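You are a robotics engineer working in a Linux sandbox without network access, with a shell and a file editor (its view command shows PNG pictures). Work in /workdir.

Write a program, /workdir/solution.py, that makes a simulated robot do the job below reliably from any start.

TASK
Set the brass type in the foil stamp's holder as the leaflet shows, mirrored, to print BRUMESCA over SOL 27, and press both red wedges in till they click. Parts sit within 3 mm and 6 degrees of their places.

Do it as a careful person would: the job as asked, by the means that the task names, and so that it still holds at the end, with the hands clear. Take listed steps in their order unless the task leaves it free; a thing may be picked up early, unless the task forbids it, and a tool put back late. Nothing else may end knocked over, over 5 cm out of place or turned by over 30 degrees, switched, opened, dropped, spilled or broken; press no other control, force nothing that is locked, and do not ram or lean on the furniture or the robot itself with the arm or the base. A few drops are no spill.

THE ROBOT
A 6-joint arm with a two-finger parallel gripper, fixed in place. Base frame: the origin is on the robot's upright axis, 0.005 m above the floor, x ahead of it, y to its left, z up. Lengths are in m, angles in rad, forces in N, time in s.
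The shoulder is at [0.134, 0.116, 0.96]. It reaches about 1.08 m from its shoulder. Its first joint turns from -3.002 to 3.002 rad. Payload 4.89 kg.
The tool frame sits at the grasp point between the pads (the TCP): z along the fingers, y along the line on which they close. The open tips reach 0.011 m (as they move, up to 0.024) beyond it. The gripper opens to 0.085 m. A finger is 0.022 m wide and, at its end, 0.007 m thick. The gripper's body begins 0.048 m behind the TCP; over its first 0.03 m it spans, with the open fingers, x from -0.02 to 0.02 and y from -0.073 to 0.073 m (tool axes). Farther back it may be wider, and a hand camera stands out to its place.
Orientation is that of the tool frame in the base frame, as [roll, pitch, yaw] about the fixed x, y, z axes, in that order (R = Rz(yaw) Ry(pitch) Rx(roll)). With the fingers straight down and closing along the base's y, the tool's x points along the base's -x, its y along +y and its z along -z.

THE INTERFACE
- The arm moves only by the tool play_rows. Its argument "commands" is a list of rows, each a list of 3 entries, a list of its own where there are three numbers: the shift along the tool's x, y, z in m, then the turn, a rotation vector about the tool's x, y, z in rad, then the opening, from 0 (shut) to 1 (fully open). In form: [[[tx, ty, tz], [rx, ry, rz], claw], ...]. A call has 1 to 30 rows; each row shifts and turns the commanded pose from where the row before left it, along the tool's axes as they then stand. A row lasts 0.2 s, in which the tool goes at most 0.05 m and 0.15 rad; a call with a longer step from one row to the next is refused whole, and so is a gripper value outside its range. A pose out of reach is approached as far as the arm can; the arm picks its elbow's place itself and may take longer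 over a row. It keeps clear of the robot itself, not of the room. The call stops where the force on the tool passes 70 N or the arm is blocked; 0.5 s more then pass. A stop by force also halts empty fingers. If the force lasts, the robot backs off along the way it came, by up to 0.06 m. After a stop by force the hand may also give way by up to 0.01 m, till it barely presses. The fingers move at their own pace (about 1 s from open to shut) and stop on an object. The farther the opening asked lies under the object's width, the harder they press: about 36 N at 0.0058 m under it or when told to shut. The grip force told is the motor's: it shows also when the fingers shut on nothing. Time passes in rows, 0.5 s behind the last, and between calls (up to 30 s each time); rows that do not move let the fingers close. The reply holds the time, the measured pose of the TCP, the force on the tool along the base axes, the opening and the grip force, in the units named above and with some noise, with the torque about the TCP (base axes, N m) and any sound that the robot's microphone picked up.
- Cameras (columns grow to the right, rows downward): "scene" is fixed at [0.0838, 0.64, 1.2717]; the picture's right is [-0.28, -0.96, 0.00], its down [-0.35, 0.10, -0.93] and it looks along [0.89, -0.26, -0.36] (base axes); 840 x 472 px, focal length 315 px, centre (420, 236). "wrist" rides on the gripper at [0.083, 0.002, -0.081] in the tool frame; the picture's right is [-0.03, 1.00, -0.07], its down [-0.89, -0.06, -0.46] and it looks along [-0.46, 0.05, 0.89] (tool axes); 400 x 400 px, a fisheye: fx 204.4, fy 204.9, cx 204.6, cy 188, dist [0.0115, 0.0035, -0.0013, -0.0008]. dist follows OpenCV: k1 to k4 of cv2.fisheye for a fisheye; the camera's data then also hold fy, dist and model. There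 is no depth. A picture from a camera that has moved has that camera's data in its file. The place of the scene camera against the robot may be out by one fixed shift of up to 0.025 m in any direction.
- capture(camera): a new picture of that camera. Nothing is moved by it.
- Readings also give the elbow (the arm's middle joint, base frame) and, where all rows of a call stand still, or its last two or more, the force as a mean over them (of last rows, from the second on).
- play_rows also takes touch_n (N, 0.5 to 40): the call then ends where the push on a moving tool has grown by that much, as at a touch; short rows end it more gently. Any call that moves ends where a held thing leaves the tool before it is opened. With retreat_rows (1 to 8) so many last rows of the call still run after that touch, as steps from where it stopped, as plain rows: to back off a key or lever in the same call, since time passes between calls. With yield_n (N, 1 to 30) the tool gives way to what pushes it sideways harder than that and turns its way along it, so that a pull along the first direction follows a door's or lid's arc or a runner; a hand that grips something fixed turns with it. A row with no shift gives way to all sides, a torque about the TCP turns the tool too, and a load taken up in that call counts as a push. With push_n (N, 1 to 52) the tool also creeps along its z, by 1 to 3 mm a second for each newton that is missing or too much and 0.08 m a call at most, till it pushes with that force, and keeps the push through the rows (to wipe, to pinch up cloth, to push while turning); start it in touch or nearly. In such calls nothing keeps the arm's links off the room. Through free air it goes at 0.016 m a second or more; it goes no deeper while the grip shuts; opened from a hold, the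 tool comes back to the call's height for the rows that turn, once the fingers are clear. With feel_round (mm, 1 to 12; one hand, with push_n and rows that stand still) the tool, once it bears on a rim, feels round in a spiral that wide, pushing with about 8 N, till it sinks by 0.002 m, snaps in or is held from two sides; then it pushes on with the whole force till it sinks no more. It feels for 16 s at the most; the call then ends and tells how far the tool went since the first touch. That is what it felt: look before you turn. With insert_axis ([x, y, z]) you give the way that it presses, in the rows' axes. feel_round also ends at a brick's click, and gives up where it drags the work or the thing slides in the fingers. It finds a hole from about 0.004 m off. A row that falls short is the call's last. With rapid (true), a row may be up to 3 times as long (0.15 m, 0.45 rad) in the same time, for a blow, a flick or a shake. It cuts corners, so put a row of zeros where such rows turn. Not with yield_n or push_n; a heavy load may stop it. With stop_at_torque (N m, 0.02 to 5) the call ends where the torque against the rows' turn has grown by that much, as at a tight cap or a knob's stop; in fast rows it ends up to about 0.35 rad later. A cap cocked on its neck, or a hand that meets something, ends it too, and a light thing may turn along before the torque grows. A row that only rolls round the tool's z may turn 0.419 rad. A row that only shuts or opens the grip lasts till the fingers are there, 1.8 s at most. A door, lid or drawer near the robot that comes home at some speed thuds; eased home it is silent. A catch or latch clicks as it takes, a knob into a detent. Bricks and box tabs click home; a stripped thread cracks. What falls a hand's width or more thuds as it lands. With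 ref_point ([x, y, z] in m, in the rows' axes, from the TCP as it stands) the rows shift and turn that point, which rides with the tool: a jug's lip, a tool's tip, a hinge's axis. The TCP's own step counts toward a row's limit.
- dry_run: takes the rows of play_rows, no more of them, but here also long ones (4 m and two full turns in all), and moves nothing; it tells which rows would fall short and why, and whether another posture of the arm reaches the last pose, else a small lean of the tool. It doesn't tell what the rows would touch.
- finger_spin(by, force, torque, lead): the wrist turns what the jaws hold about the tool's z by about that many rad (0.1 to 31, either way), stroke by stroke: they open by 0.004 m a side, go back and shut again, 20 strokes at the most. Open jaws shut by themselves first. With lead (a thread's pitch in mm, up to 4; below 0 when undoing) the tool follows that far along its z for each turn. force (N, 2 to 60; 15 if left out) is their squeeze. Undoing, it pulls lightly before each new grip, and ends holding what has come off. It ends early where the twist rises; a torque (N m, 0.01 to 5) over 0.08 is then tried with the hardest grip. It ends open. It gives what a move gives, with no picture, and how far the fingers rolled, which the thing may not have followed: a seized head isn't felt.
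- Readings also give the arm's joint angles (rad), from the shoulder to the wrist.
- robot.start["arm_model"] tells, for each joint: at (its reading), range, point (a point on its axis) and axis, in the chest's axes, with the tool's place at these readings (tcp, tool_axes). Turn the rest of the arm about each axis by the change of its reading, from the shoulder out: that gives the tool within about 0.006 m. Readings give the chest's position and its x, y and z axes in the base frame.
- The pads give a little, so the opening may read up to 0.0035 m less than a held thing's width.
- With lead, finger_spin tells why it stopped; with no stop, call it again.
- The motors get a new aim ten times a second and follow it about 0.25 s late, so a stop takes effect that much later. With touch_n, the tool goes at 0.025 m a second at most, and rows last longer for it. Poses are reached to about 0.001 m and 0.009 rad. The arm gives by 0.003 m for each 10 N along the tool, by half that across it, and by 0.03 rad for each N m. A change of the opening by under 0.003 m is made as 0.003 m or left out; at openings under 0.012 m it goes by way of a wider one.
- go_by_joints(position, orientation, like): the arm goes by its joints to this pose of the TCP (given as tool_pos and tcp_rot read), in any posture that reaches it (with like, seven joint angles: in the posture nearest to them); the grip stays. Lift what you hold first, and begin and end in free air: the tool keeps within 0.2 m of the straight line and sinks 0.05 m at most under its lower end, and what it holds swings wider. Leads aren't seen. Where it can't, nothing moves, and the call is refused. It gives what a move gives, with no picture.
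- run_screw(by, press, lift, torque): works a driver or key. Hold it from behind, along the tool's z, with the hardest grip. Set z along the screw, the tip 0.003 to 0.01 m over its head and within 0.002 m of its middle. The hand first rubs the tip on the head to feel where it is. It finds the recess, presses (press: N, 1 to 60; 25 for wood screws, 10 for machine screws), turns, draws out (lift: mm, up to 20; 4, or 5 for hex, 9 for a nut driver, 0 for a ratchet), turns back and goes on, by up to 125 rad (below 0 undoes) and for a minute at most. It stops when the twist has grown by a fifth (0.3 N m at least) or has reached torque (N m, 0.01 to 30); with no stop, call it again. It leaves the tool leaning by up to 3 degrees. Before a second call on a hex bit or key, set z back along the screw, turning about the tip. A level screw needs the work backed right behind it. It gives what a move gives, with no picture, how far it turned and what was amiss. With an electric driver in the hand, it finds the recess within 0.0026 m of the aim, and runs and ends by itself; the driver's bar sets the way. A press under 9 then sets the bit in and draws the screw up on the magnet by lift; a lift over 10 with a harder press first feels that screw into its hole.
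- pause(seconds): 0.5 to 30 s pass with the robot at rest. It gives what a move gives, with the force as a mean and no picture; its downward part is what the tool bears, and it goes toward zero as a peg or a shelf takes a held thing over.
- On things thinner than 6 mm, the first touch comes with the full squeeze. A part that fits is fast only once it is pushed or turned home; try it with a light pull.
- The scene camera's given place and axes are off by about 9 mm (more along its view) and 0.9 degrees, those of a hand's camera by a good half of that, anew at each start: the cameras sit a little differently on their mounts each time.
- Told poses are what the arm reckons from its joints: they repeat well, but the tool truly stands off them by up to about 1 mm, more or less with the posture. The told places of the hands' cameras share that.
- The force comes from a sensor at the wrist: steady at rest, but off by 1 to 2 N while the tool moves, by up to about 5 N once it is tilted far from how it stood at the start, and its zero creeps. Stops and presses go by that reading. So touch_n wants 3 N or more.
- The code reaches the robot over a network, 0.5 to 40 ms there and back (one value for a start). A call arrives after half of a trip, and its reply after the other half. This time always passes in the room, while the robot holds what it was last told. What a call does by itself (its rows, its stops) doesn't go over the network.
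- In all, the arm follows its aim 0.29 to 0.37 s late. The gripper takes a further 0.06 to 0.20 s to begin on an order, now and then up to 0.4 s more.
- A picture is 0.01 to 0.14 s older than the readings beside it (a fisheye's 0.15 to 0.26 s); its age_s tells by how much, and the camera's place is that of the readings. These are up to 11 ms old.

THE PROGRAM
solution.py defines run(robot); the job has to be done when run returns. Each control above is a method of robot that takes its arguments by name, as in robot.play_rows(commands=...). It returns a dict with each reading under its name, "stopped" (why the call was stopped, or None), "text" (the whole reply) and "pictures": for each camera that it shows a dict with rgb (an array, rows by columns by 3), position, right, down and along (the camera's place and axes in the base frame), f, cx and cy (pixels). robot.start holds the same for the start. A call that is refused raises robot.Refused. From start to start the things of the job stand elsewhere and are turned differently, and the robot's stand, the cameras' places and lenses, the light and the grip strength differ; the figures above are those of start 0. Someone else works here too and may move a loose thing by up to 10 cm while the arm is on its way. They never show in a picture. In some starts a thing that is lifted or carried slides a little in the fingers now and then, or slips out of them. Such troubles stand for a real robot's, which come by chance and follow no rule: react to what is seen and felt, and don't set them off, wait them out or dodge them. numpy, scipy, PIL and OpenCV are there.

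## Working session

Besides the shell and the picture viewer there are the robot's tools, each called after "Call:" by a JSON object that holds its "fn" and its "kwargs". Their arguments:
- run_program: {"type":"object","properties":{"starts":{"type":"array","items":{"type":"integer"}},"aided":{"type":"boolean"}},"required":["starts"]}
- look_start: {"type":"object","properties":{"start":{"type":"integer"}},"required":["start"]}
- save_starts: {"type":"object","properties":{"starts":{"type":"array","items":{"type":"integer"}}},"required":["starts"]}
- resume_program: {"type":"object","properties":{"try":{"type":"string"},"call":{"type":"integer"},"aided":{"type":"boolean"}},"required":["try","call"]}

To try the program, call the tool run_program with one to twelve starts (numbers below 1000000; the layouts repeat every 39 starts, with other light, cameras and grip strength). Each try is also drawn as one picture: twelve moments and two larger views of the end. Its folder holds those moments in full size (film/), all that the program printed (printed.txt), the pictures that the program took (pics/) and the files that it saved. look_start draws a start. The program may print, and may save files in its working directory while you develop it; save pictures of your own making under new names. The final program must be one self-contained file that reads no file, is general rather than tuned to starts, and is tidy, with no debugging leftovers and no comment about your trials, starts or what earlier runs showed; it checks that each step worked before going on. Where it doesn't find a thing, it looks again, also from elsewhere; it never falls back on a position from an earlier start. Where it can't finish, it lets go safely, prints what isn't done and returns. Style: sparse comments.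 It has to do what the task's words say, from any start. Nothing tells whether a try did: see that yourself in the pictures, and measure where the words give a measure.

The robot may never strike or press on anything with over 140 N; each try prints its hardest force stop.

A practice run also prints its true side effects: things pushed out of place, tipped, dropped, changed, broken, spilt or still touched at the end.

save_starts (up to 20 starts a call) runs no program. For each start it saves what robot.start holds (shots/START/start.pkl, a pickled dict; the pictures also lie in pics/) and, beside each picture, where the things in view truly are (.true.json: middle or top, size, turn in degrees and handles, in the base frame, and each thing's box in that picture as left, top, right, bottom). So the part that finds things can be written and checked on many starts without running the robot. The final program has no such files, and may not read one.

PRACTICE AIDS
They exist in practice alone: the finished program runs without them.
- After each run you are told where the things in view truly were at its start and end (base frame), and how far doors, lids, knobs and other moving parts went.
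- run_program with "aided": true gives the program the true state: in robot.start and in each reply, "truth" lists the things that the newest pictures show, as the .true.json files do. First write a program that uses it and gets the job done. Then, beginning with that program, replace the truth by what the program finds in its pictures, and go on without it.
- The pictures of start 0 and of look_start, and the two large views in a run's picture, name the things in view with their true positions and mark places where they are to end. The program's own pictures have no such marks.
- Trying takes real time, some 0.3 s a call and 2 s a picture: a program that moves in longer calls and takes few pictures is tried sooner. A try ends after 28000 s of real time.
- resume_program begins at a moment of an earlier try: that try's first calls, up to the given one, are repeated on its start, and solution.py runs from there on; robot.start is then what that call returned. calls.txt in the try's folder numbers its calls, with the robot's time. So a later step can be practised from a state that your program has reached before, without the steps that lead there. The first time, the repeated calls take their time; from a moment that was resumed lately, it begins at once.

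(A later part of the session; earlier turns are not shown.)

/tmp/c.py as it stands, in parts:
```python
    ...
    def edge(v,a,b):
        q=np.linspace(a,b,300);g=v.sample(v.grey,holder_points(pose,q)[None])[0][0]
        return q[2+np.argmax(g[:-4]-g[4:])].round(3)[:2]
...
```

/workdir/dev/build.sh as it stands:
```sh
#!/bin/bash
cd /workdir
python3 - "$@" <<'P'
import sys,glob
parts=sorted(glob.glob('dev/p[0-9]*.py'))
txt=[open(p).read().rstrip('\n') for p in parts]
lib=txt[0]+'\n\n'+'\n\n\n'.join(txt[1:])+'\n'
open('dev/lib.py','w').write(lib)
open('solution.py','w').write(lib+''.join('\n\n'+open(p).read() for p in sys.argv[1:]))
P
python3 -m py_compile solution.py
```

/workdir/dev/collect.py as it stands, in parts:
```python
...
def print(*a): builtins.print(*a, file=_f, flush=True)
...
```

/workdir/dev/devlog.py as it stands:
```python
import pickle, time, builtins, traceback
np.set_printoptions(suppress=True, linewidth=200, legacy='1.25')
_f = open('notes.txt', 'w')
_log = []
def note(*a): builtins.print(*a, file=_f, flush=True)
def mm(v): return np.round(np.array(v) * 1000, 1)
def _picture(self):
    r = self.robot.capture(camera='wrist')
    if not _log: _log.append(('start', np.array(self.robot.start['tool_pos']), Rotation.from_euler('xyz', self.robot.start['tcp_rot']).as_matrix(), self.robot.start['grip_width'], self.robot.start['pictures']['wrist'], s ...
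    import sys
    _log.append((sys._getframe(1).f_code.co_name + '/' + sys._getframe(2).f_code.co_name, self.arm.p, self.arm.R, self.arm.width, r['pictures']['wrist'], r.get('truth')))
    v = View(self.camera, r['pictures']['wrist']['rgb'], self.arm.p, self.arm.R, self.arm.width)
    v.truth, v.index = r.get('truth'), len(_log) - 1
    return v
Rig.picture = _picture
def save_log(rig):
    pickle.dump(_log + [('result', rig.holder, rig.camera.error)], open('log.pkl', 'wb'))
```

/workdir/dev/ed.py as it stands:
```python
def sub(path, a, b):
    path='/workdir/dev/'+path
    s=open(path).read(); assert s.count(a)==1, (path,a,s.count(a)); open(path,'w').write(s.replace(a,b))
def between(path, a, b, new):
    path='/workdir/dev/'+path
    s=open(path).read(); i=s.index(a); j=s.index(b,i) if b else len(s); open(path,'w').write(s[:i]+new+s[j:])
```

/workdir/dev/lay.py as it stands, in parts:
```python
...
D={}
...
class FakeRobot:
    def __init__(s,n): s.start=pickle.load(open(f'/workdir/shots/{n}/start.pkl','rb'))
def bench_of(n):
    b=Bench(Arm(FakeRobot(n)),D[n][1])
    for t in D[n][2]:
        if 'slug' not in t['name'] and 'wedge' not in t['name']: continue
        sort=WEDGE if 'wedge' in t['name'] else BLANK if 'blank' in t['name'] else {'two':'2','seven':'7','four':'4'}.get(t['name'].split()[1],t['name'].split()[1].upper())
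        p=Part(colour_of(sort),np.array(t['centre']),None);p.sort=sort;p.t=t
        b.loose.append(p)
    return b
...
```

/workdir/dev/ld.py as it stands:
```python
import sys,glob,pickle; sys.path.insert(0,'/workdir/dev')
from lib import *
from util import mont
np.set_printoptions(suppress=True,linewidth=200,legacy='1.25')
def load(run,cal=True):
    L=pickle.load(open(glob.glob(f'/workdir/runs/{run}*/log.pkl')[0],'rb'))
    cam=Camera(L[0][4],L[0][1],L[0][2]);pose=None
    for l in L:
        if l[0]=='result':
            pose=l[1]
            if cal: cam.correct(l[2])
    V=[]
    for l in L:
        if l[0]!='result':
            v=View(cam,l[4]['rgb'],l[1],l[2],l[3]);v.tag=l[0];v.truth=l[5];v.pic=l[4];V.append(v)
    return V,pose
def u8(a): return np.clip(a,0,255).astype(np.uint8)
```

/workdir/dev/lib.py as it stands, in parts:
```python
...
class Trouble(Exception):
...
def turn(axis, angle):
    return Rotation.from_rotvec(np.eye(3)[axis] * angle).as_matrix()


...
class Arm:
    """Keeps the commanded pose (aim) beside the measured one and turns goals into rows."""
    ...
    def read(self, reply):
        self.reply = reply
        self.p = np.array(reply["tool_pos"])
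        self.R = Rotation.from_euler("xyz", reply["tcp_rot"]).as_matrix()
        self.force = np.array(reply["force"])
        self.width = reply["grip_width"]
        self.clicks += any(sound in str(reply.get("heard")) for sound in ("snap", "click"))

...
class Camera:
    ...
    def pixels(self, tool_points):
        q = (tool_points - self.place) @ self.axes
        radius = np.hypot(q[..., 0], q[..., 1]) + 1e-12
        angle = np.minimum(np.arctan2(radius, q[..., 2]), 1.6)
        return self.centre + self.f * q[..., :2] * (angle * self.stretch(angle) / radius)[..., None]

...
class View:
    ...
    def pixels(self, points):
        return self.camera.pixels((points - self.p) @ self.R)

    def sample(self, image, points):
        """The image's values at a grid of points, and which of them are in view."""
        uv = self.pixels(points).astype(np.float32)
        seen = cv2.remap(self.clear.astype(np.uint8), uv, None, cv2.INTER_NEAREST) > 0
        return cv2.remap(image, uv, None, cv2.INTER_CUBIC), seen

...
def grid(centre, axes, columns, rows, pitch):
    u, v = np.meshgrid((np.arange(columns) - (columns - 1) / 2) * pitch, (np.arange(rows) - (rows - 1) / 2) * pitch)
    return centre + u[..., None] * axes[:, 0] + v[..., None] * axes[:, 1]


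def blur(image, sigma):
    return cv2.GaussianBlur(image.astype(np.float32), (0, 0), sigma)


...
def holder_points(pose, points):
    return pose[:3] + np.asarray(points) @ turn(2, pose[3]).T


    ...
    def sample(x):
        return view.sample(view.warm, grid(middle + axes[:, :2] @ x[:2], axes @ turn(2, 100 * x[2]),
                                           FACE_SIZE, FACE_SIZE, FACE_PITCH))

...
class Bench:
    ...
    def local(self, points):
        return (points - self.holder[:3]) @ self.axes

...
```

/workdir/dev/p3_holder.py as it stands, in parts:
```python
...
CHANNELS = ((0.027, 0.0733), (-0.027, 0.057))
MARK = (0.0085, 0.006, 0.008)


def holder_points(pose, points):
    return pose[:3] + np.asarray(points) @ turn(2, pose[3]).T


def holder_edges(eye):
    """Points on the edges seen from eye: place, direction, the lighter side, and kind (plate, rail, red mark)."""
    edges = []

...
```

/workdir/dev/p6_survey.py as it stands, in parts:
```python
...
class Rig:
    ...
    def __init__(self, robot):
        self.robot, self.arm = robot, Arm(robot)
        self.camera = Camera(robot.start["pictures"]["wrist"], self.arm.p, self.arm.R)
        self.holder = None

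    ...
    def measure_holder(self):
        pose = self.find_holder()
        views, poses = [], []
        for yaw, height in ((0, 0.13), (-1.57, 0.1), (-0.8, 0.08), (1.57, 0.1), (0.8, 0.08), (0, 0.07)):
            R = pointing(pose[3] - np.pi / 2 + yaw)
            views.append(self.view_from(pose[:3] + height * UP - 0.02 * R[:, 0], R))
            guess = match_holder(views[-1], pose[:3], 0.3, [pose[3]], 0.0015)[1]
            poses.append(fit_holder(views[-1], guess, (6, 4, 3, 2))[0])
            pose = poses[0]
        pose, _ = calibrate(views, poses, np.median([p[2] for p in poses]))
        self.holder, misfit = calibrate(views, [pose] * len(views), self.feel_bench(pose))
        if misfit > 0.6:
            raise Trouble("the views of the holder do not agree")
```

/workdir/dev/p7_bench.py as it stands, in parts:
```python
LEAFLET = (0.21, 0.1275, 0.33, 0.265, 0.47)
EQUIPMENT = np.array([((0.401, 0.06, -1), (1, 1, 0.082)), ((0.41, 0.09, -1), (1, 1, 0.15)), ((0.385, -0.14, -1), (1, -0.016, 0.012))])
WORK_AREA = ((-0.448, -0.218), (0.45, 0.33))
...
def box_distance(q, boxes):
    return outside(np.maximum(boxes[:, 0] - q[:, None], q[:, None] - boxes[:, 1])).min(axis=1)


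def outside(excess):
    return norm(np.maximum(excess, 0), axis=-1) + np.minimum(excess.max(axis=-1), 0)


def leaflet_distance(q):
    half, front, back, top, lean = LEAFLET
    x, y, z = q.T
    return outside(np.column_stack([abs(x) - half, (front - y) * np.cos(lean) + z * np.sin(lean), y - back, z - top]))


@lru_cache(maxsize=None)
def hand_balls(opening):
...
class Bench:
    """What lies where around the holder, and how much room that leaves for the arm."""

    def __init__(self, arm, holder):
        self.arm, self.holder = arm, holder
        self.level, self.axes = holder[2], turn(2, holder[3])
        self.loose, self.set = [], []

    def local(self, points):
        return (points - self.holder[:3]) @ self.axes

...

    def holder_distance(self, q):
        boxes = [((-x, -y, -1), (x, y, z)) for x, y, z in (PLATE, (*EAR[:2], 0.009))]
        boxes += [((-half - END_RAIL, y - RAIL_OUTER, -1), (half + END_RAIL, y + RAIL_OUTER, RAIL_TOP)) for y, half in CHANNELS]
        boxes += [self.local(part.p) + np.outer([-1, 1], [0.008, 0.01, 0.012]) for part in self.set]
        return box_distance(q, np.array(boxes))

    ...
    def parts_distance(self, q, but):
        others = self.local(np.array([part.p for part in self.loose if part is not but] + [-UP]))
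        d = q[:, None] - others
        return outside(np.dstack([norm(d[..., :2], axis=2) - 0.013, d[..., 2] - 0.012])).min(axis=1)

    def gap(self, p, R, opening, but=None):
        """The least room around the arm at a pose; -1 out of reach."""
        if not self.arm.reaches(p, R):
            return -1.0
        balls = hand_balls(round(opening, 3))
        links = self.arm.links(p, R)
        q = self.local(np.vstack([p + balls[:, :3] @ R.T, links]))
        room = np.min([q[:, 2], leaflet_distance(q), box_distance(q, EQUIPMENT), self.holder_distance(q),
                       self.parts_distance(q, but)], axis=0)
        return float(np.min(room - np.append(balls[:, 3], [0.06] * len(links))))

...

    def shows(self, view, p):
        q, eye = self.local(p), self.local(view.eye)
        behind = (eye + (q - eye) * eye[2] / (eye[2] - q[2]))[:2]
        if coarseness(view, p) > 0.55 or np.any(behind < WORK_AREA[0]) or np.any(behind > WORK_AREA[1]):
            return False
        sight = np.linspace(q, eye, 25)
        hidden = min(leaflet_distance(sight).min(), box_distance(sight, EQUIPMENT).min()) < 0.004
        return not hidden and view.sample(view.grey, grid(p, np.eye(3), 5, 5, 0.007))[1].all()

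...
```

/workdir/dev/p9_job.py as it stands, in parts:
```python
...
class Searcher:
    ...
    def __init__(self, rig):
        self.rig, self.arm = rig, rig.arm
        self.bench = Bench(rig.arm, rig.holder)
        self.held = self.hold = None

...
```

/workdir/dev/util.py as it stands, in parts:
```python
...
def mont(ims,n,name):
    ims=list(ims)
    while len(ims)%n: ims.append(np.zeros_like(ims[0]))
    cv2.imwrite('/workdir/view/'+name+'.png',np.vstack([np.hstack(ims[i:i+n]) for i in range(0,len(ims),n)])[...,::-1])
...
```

View /workdir/view/a.png

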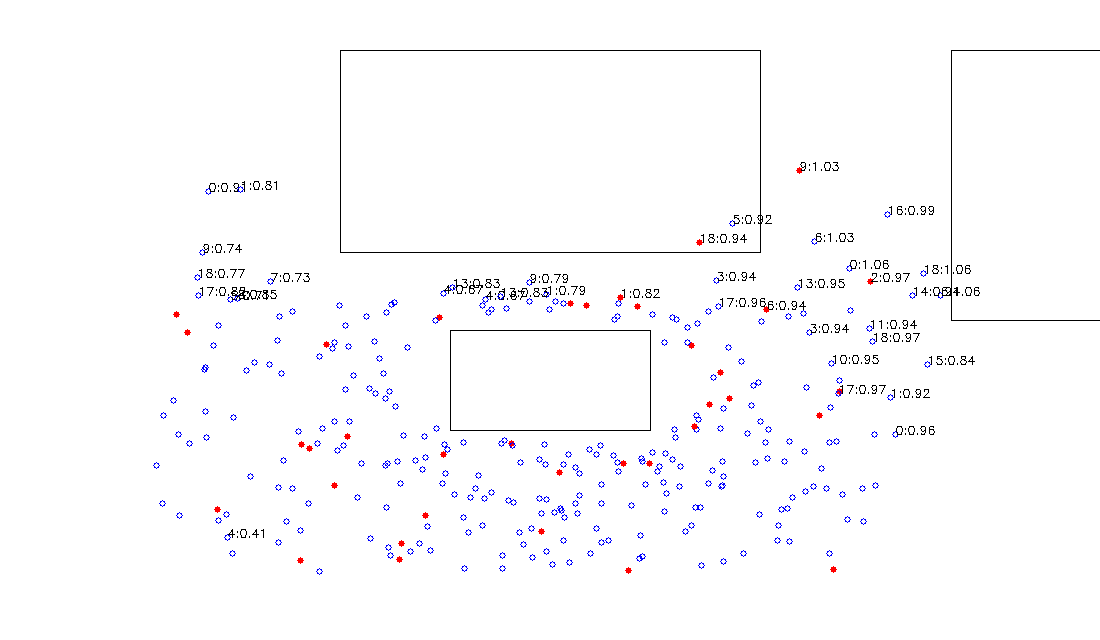

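```bash
cd /workdir && ./py - <<'E'
from lay import *
for n in sorted(D):
    b=bench_of(n)
    for t in D[n][2]:
        if 'slug' not in t['name'] and 'wedge' not in t['name']: print(n,t['name'],b.local(np.array(t['centre'])).round(3),t['size'],round(t['yaw']-np.degrees(b.holder[3]),1))
ims=[]
for r in ('014_start18','014_start16','014_start13'):
    V,pose=load(r)
    for i in (5,12,16):
        v=V[i];im=cv2.resize(u8(v.rgb),(500,500))
        for a,b in (((-.21,.1275,0),(.21,.1275,0)),((.21,.1275,0),(.21,.33,0)),((.21,.1275,0),(.21,.1275+.265*np.tan(.47),.265))):
            uv=v.pixels(holder_points(pose,np.linspace(a,b,20)))*1.25
            for u in uv: cv2.circle(im,tuple(np.int32(u)),1,(0,255,0),-1)
        ims.append(im)
mont(ims,3,'a')
E
```

```text
2 type leaflet [0.    0.224 0.132] [0.42, 0.193, 0.265] -0.1
3 yellow plug [ 0.403 -0.025  0.007] [0.015, 0.015, 0.052] 1.3
3 type leaflet [-0.003  0.224  0.132] [0.42, 0.193, 0.265] 1.3
3 blue plug [ 0.406 -0.071  0.007] [0.015, 0.015, 0.048] 1.3
3 red plug [ 0.407 -0.118  0.007] [0.015, 0.015, 0.048] 1.3
4 red plug [ 0.405 -0.124  0.007] [0.015, 0.015, 0.048] -0.2
4 type leaflet [-0.     0.224  0.133] [0.42, 0.193, 0.265] -0.2
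9 type leaflet [-0.002  0.224  0.133] [0.42, 0.193, 0.265] 0.1
9 red plug [ 0.405 -0.122  0.007] [0.015, 0.015, 0.048] 0.1
10 type leaflet [0.001 0.224 0.145] [0.42, 0.193, 0.265] -0.6
10 blue plug [ 0.404 -0.081  0.02 ] [0.015, 0.015, 0.048] -0.6
10 yellow plug [ 0.402 -0.034  0.02 ] [0.015, 0.015, 0.052] -0.6
10 red plug [ 0.403 -0.127  0.02 ] [0.015, 0.015, 0.048] -0.6
```

View /workdir/view/a.png

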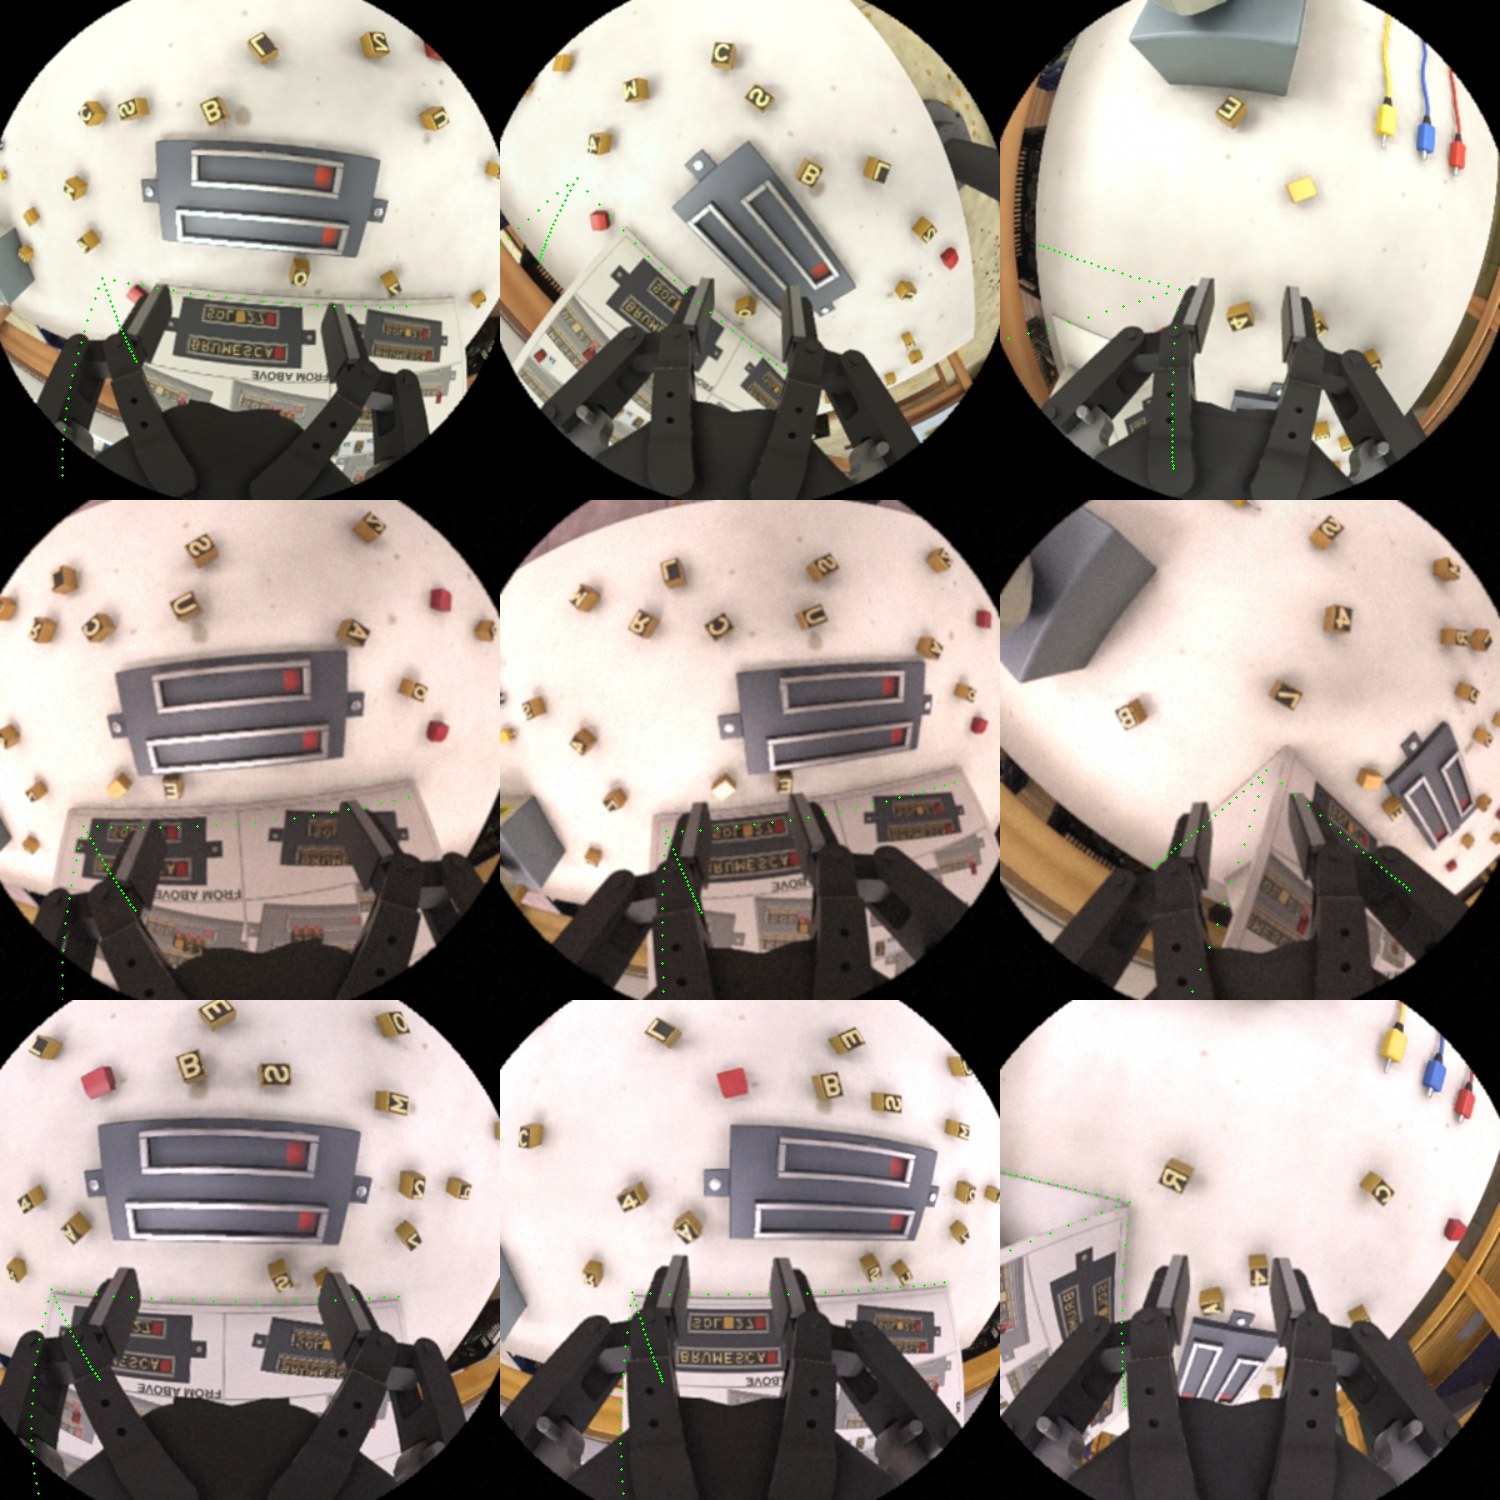

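```bash
cd /workdir && cat >> dev/lay.py <<'E'
def runs_by_layout():
    out={}
    for k,v in sorted(pickle.load(open('/workdir/dev/layouts.pkl','rb')).items()):
        if v: out[v[0]%39]=k
    return out
def mosaic(V,pose,pitch=0.0025):
    P=grid(holder_points(pose,[0.02,0.06,0]),turn(2,pose[3]),int(1.04/pitch),int(0.62/pitch),pitch)
    best=np.full(P.shape[:2],9.);im=np.zeros(P.shape,np.float32)
    for v in V:
        s,seen=v.sample(v.rgb,P)
        d=v.eye-P;c=np.sum(d*d,axis=2)/d[...,2]
        m=seen&(c<best);im[m]=s[m];best[m]=c[m]
    px=lambda x,y:(int((x-0.02)/pitch+P.shape[1]/2),int(P.shape[0]/2-(y-0.06)/pitch))
    return u8(im[::-1]).copy(),px
E
./py - <<'E'
from lay import *
ims=[]
for n,r in sorted(runs_by_layout().items()):
    V,pose=load(r+'/')if 0 else load(r[:-1]+'['+r[-1]+']/..//'+r)
    W=[v for v in V[1:17] if v.p[2]-pose[2]>0.115 and ((v.eye-pose[:3])@turn(2,pose[3]))[1]<0.05]
    im,px=mosaic(W,pose,0.0028)
    cv2.rectangle(im,px(-.21,.1275),px(.21,.33),(0,255,0),1)
    cv2.rectangle(im,px(.401,.06),px(.6,.33),(0,255,0),1)
    cv2.rectangle(im,px(-.448,-.218),px(.385,.5),(0,0,255),1)
    cv2.putText(im,str(n),(5,20),0,0.7,(255,0,0),2)
    ims.append(im)
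mont(ims,4,'a')
E
```

```text
(no output)
```

View /workdir/view/a.png

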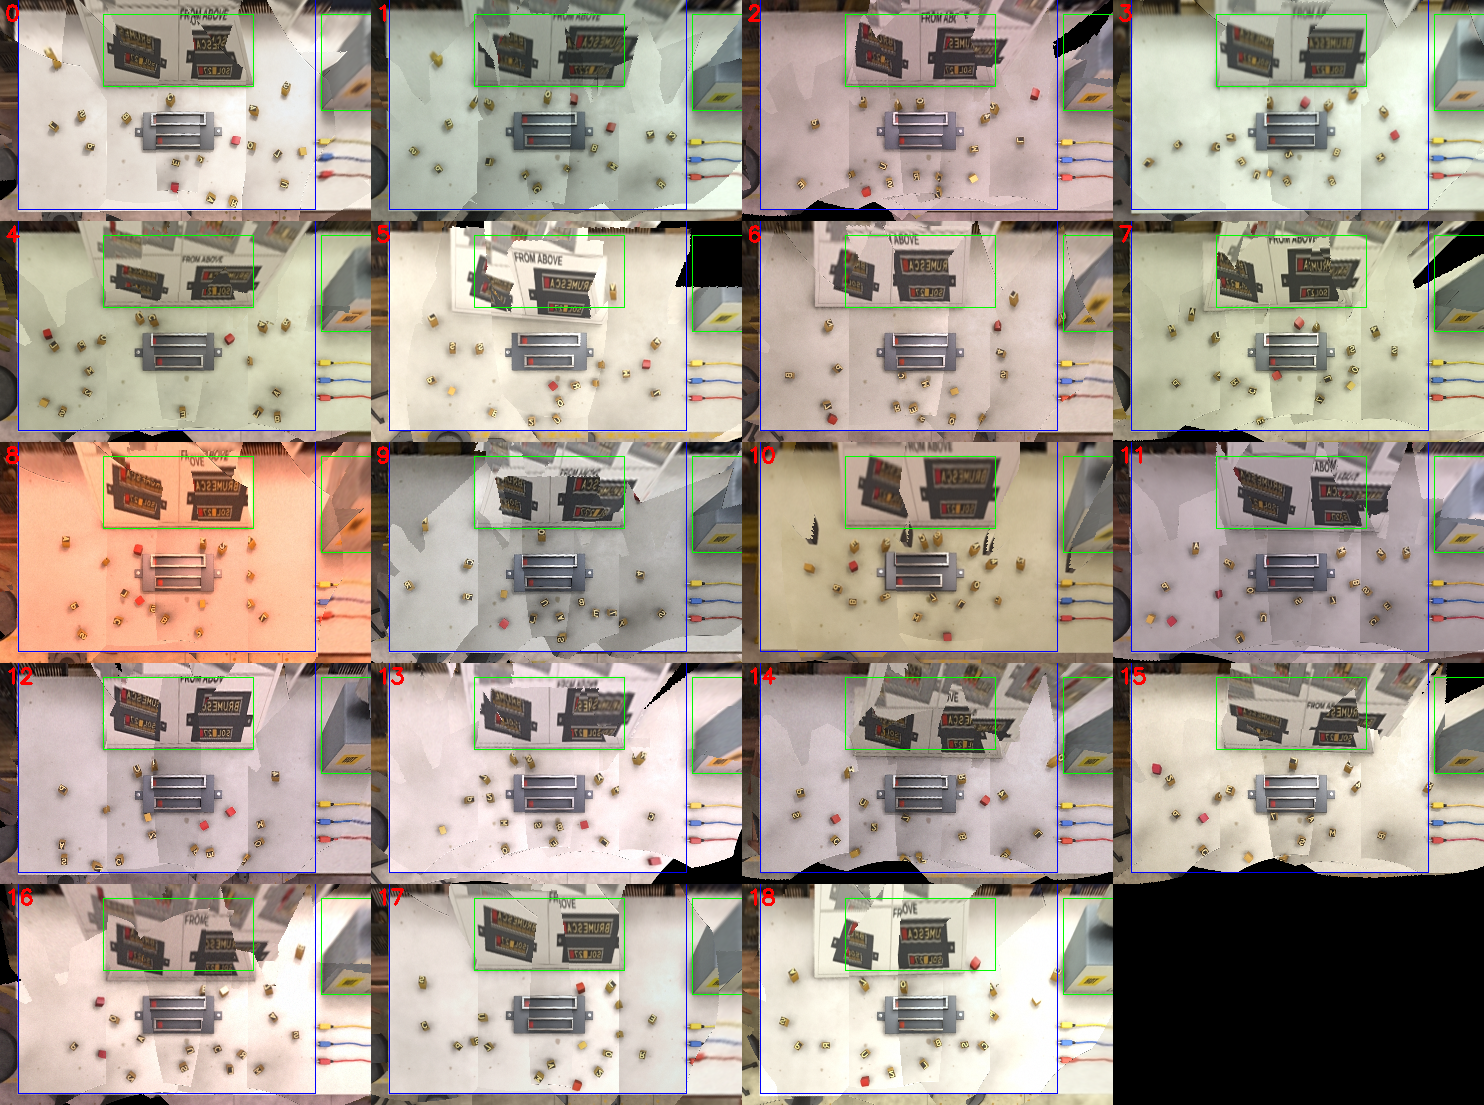

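```bash
cd /workdir && sed -i "s#glob.glob(f'/workdir/runs/{run}\*/log.pkl')\[0\]#(glob.glob(f'/workdir/runs/{run}/log.pkl')+glob.glob(f'/workdir/runs/{run}*/log.pkl'))[0]#" dev/ld.py && ./py - <<'E'
from lay import *
ims=[]
for r,idx in (('014_start13',(4,12)),('014_start4',(4,12))):
    V,pose=load(r)
    A=turn(2,pose[3])@turn(0,np.pi/2-0.47)
    for i in idx:
        v=V[i]
        print(r,i,v.tag,((v.eye-pose[:3])@turn(2,pose[3])).round(2))
        P=grid(holder_points(pose,[0,.1275,0])+A[:,1]*0.15,A,720,520,0.001/1.5)
        s,seen=v.sample(v.rgb,P);im=u8(s*seen[...,None])[::-1].copy()
        for x in np.arange(-200,201,50): cv2.line(im,(int(360+x*1.5),0),(int(360+x*1.5),520),(0,255,0) if x else (255,0,0),1)
        for y in np.arange(0,301,50): cv2.line(im,(0,int(260-(y-150)*1.5)),(720,int(260-(y-150)*1.5)),(0,255,0),1)
        ims.append(im)
mont(ims,2,'a')
E
```

```text
014_start13 4 view_from/find_holder [-0.05 -0.19  0.31]
014_start13 12 look/look_at [ 0.1  -0.07  0.22]
014_start4 4 view_from/find_holder [-0.02 -0.05  0.29]
014_start4 12 look/look_at [ 0.1  -0.07  0.22]
```

View /workdir/view/a.png

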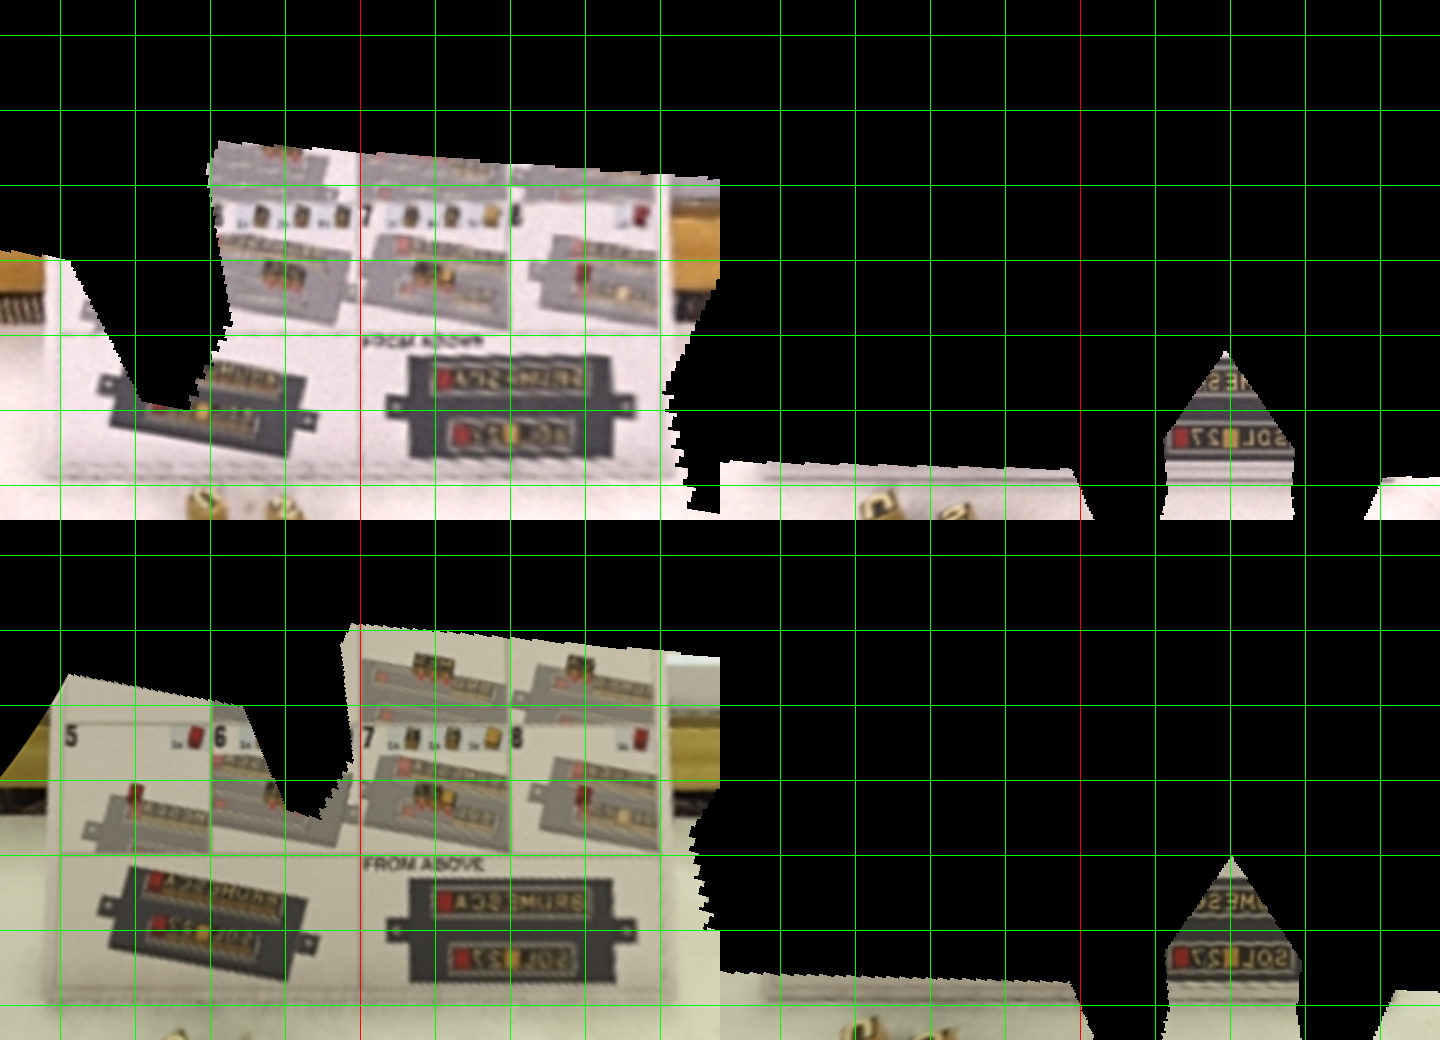

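```bash
cd /workdir && cat >> dev/p3_holder.py <<'E'


def find_leaflet(views, holder):
    """The pose of the leaflet's stand, from the outlines of the two dark drawings on it."""
    quads = np.array(DRAWINGS) / 1000
    sides = np.roll(quads, -1, axis=1) - quads
    outward = sides[..., ::-1] * [1, -1] / norm(sides, axis=2, keepdims=True)
    face = turn(0, np.pi / 2 - LEAFLET_LEAN)[:, :2]
    pose = np.append(holder_points(holder, [0, 0.14, 0]), holder[3])
    for step, counts in ((0.01, (16, 8, 5)), (0.004, (3, 3, 3)), (0.0015, (3, 3, 3))):
        rims = np.array([[quads + t * sides + s * (0.6 * step + 0.001) * outward for t in (0.1, 0.25, 0.75, 0.9)]
                         for s in (1, -1)]).reshape(-1, 2) @ face.T
        poses = [np.append(holder_points(pose, [i * step, j * step, 0]), pose[3] + 6 * k * step)
                 for i, j, k in product(*(range(-n, n + 1) for n in counts))]
        points = np.array([holder_points(option, rims) for option in poses])
        total = count = 0
        for view in views:
            (light, dark), seen = (np.split(a, 2, axis=1) for a in view.sample(np.log(blur(view.grey, 0.7) + 10), points))
            total += np.sum(np.clip(light - dark, -0.5, 0.5) * np.all(seen, axis=0), axis=1)
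            count += np.all(seen, axis=0).sum(axis=1)
        contrast = total / (count + 20)
        pose = poses[contrast.argmax()]
    return pose, contrast.max()
E
./py - <<'E'
from ed import *
sub('p3_holder.py','MARK = (0.0085, 0.006, 0.008)\n','''MARK = (0.0085, 0.006, 0.008)

# The leaflet's frame: on the bench in the middle of its front edge. The drawings' corners are in mm on its face.
LEAFLET_SIZE, LEAFLET_LEAN = (0.42, 0.195, 0.265), 0.47
DRAWINGS = (((33, 16), (168, 16), (168, 85), (33, 85)), ((-168, 39), (-48, 15), (-36, 72), (-152, 93)))
''')
E
dev/build.sh dev/devlog.py dev/exp2.py; ./py - <<'E'
from lay import *
import time
ims=[];out={}
for n,r in sorted(runs_by_layout().items()):
    V,pose=load(r)
    W=[v for v in V[1:14] if v.opening>0.08][-7:]
    t=time.time();lp,c=find_leaflet(W[1:],pose);t=time.time()-t
    lp2,c2=find_leaflet(W,pose);out[n]=lp2
    f=lambda lp:(((lp[:3]-pose[:3])@turn(2,pose[3]))[:2].round(3),round(np.degrees(lp[3]-pose[3]),1))
    print(n,len(W),*f(lp),round(c,2),'|',*f(lp2),round(c2,2),round(t,1))
pickle.dump(out,open('dev/leaf.pkl','wb'))
E
```

```text
0 7 [0.    0.126] -0.3 0.41 | [0.    0.126] -0.3 0.42 0.5
1 7 [-0.     0.127] 0.0 0.39 | [-0.     0.127] 0.0 0.41 0.4
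2 7 [0.    0.128] -0.5 0.41 | [0.    0.128] -0.5 0.43 0.4
3 7 [-0.     0.127] -0.5 0.4 | [-0.     0.127] -0.5 0.4 0.4
4 7 [0.    0.126] -0.3 0.39 | [0.    0.126] -0.5 0.42 0.4
5 7 [-0.062  0.092] -4.3 0.38 | [-0.062  0.092] -4.3 0.4 0.4
6 7 [-0.086  0.124] -0.5 0.39 | [-0.086  0.124] -0.5 0.42 0.4
7 7 [-0.036  0.118] 1.5 0.38 | [-0.037  0.12 ] 1.0 0.41 0.5
8 7 [-0.     0.127] 0.0 0.4 | [-0.     0.127] 0.0 0.42 0.4
9 7 [-0.     0.128] 0.0 0.38 | [-0.     0.128] 0.0 0.41 0.4
10 7 [0.    0.129] 0.0 0.37 | [0.    0.129] 0.0 0.38 0.4
11 7 [0.036 0.116] -1.4 0.4 | [0.036 0.116] -1.4 0.42 0.5
12 7 [-0.     0.128] -0.5 0.39 | [-0.     0.126] 0.0 0.42 0.5
13 7 [-0.     0.128] -0.5 0.38 | [-0.     0.128] 0.0 0.4 0.4
14 7 [0.02  0.101] -1.4 0.39 | [0.02 0.1 ] -0.9 0.41 0.5
15 7 [0.021 0.12 ] -2.4 0.4 | [0.022 0.12 ] -2.1 0.42 0.4
16 7 [0.006 0.094] -0.5 0.42 | [0.008 0.094] 0.0 0.44 0.4
17 7 [0.    0.128] -0.5 0.4 | [0.    0.128] -0.5 0.42 0.4
18 7 [-0.087  0.11 ] 0.9 0.41 | [-0.087  0.11 ] 0.9 0.43 0.4
```

```bash
cd /workdir && ./py - <<'E'
from ed import *
import re,glob
for f in glob.glob('/workdir/dev/p[0-9]*.py')+['/workdir/dev/lay.py']:
    s=open(f).read(); open(f,'w').write(s.replace('holder_points','from_frame'))
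sub('p3_holder.py','''    return pose[:3] + np.asarray(points) @ turn(2, pose[3]).T
''','''    return pose[:3] + np.asarray(points) @ turn(2, pose[3]).T


def into_frame(pose, points):
    return (points - pose[:3]) @ turn(2, pose[3])
''')
sub('p6_survey.py','self.holder = None','self.holder = self.leaflet = None')
sub('p6_survey.py','''            raise Trouble("the views of the holder do not agree")''','''            raise Trouble("the views of the holder do not agree")
        self.leaflet, contrast = find_leaflet(views, self.holder)
        if contrast < 0.2:
            raise Trouble("the leaflet is not to be seen")''')
sub('p7_bench.py','LEAFLET = (0.21, 0.1275, 0.33, 0.265, 0.47)\n','# In the holder\'s frame: the boxes that the press and its leads take up, and the bench\'s top.\n')
between('p7_bench.py','def leaflet_distance(q):','@lru_cache','')
sub('p7_bench.py','''    def __init__(self, arm, holder):
        self.arm, self.holder = arm, holder''','''    def __init__(self, arm, holder, leaflet):
        self.arm, self.holder, self.leaflet = arm, holder, leaflet''')
sub('p7_bench.py','return (points - self.holder[:3]) @ self.axes','return into_frame(self.holder, points)')
sub('p7_bench.py','''    def holder_distance(self, q):''','''    def furniture_distance(self, points):
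        x, y, z = into_frame(self.leaflet, points).T
        width, depth, height = LEAFLET_SIZE
        front = z * np.sin(LEAFLET_LEAN) - y * np.cos(LEAFLET_LEAN)
        leaflet = outside(np.column_stack([abs(x) - width / 2, front, y - depth, z - height]))
        return np.minimum(leaflet - 0.001, box_distance(self.local(points), EQUIPMENT))

    def holder_distance(self, q):''')
sub('p7_bench.py','''        q = self.local(np.vstack([p + balls[:, :3] @ R.T, links]))
        room = np.min([q[:, 2], leaflet_distance(q), box_distance(q, EQUIPMENT), self.holder_distance(q),
                       self.parts_distance(q, but)], axis=0)''','''        points = np.vstack([p + balls[:, :3] @ R.T, links])
        q = self.local(points)
        room = np.min([q[:, 2], self.furniture_distance(points), self.holder_distance(q), self.parts_distance(q, but)], axis=0)''')
sub('p7_bench.py','''        sight = np.linspace(q, eye, 25)
        hidden = min(leaflet_distance(sight).min(), box_distance(sight, EQUIPMENT).min()) < 0.004
        return not hidden and view.sample''','''        return self.in_sight(view.eye, p) and view.sample''')
sub('p7_bench.py','''    def shows(self, view, p):''','''    def in_sight(self, eye, p):
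        room = self.furniture_distance(np.linspace(p, eye, 25))
        return room.min() >= np.clip(room[0], 0.004, 0.012)

    def shows(self, view, p):''')
sub('p9_job.py','Bench(rig.arm, rig.holder)','Bench(rig.arm, rig.holder, rig.leaflet)')
sub('lay.py','Bench(Arm(FakeRobot(n)),D[n][1])',"Bench(Arm(FakeRobot(n)),D[n][1],pickle.load(open('/workdir/dev/leaf.pkl','rb'))[n])")
E
dev/build.sh dev/devlog.py dev/exp2.py; ./py - <<'E'
from lay import *
b=bench_of(9);a=b.arm
print(a.span,a.wrist_link,a.hand_link,a.offset)
ims=[]
for r,idx in (('014_start18',(16,)),('014_start14',(11,16)),('014_start16',(16,)),('012_start6',(27,28))):
    V,pose=load(r)
    for i in idx:
        v=V[i];im=cv2.resize(u8(v.rgb),(520,520),interpolation=cv2.INTER_CUBIC)
        for p,q in (((.403,.063,0),(.403,.2,0)),((.403,.063,0),(.6,.063,0)),((.403,.063,0),(.403,.063,.076)),((.403,.063,.076),(.403,.2,.076)),((.403,.063,.076),(.6,.063,.076))):
            for u in (v.pixels(from_frame(pose,np.linspace(p,q,12)))+.5)*1.3-.5: cv2.circle(im,tuple(np.int32(np.round(u))),1,(0,255,0),-1)
        ims.append(im)
mont(ims,3,'a')
for n in (6,14,18):
    print(n,[(p.sort,bench_of(n).local(p.p).round(3),round(p.t['yaw']-np.degrees(D[n][1][3]))) for p in bench_of(n).loose if bench_of(n).local(p.p)[0]>.36])
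E
```

```text
0.8170026152887492 0.10006957999999998 0.24197832 0.13401092999999997
6 [('U', array([0.39 , 0.085, 0.012]), 17)]
14 [('O', array([0.363, 0.085, 0.011]), 159)]
18 [('E', array([0.373, 0.107, 0.012]), -116)]
```

View /workdir/view/a.png

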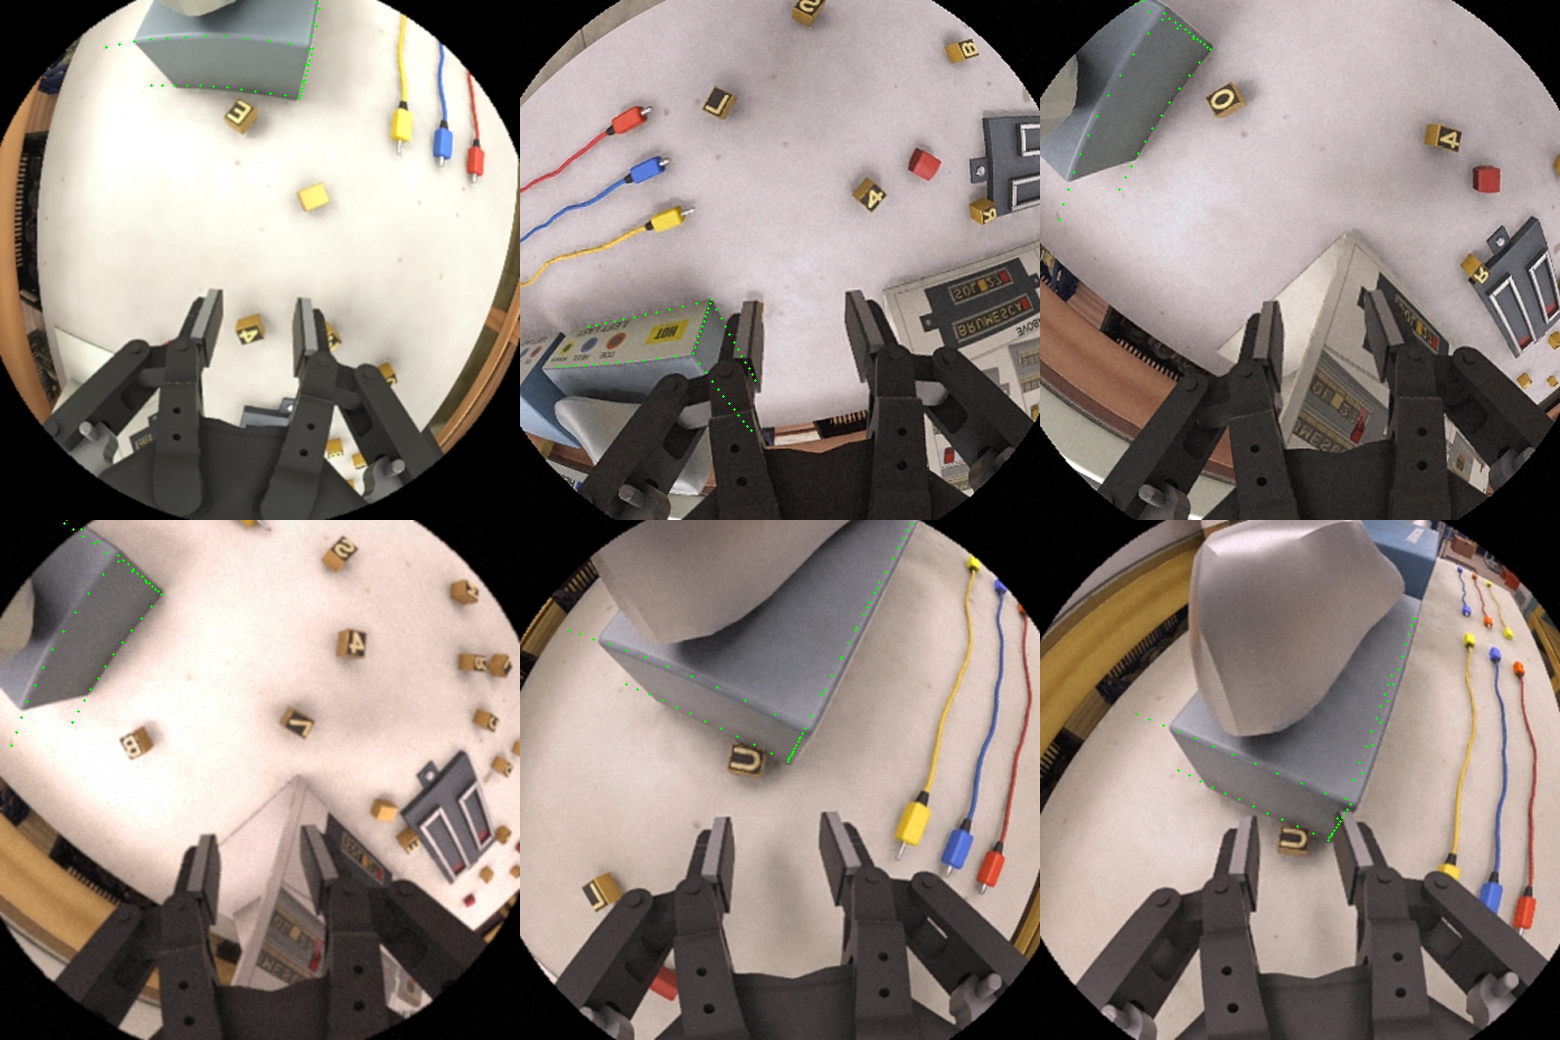

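```bash
cd /workdir && grep -A3 "TROUBLE #28" runs/012_start6/notes.txt | cut -c1-330 | head -2; grep -B1 "TROUBLE #28" runs/012_start6/notes.txt | head -1; ./py - <<'E'
from lay import *
c=[]
for n,r in sorted(runs_by_layout().items()):
    V,pose=load(r)
    if r=='012_start6': print(into_frame(pose,V[28].eye))
    P=grid(from_frame(pose,[0.52,0.118,0.14]),turn(2,pose[3])@turn(0,np.pi/2),320,300,0.001)
    for v in V[1:40]:
        e=into_frame(pose,v.eye)
        s,seen=v.sample(v.rgb,P)
        if e[1]<-0.05: c.append((seen[100:260,:200].mean()-0.5*norm(e-[0.5,-0.2,0.2]),u8(s*seen[...,None])[::-1].copy(),e.round(2)))
c.sort(key=lambda x:-x[0]);ims=[]
for _,im,e in c[:4]:
    for z in (0.076,0.15,0.2): cv2.line(im,(0,int(150-(z-.14)*1000)),(320,int(150-(z-.14)*1000)),(0,255,0))
    for x in (0.41,0.45,0.5): cv2.line(im,(int(160+(x-.52)*1000),0),(int(160+(x-.52)*1000),300),(0,255,0))
    ims.append(im);print(e)
mont(ims,4,'a')
E
```

```text
  TROUBLE #28 the fingers met something on the way down [367.4  72.8  79.4] time_s: 134.8; force: [0.1, -1.7, -0.6]; grip_width: 0.0352; grip_force: 0.0; stopped in row 4: the force on the tool changed by as much as was asked; the commanded pose now lies on the row's line, as far along as the tool got
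== 2 U 138.2
  take [-0.85  0.79  0.77 -0.87 -0.26  2.93] skew 0.2 w 20.0 35.2 room 0.6 grip 0.0
[0.35355594 0.07034733 0.18921152]
[ 0.09 -0.24  0.32]
[ 0.06 -0.28  0.34]
[ 0.12 -0.2   0.32]
[ 0.01 -0.34  0.33]
```

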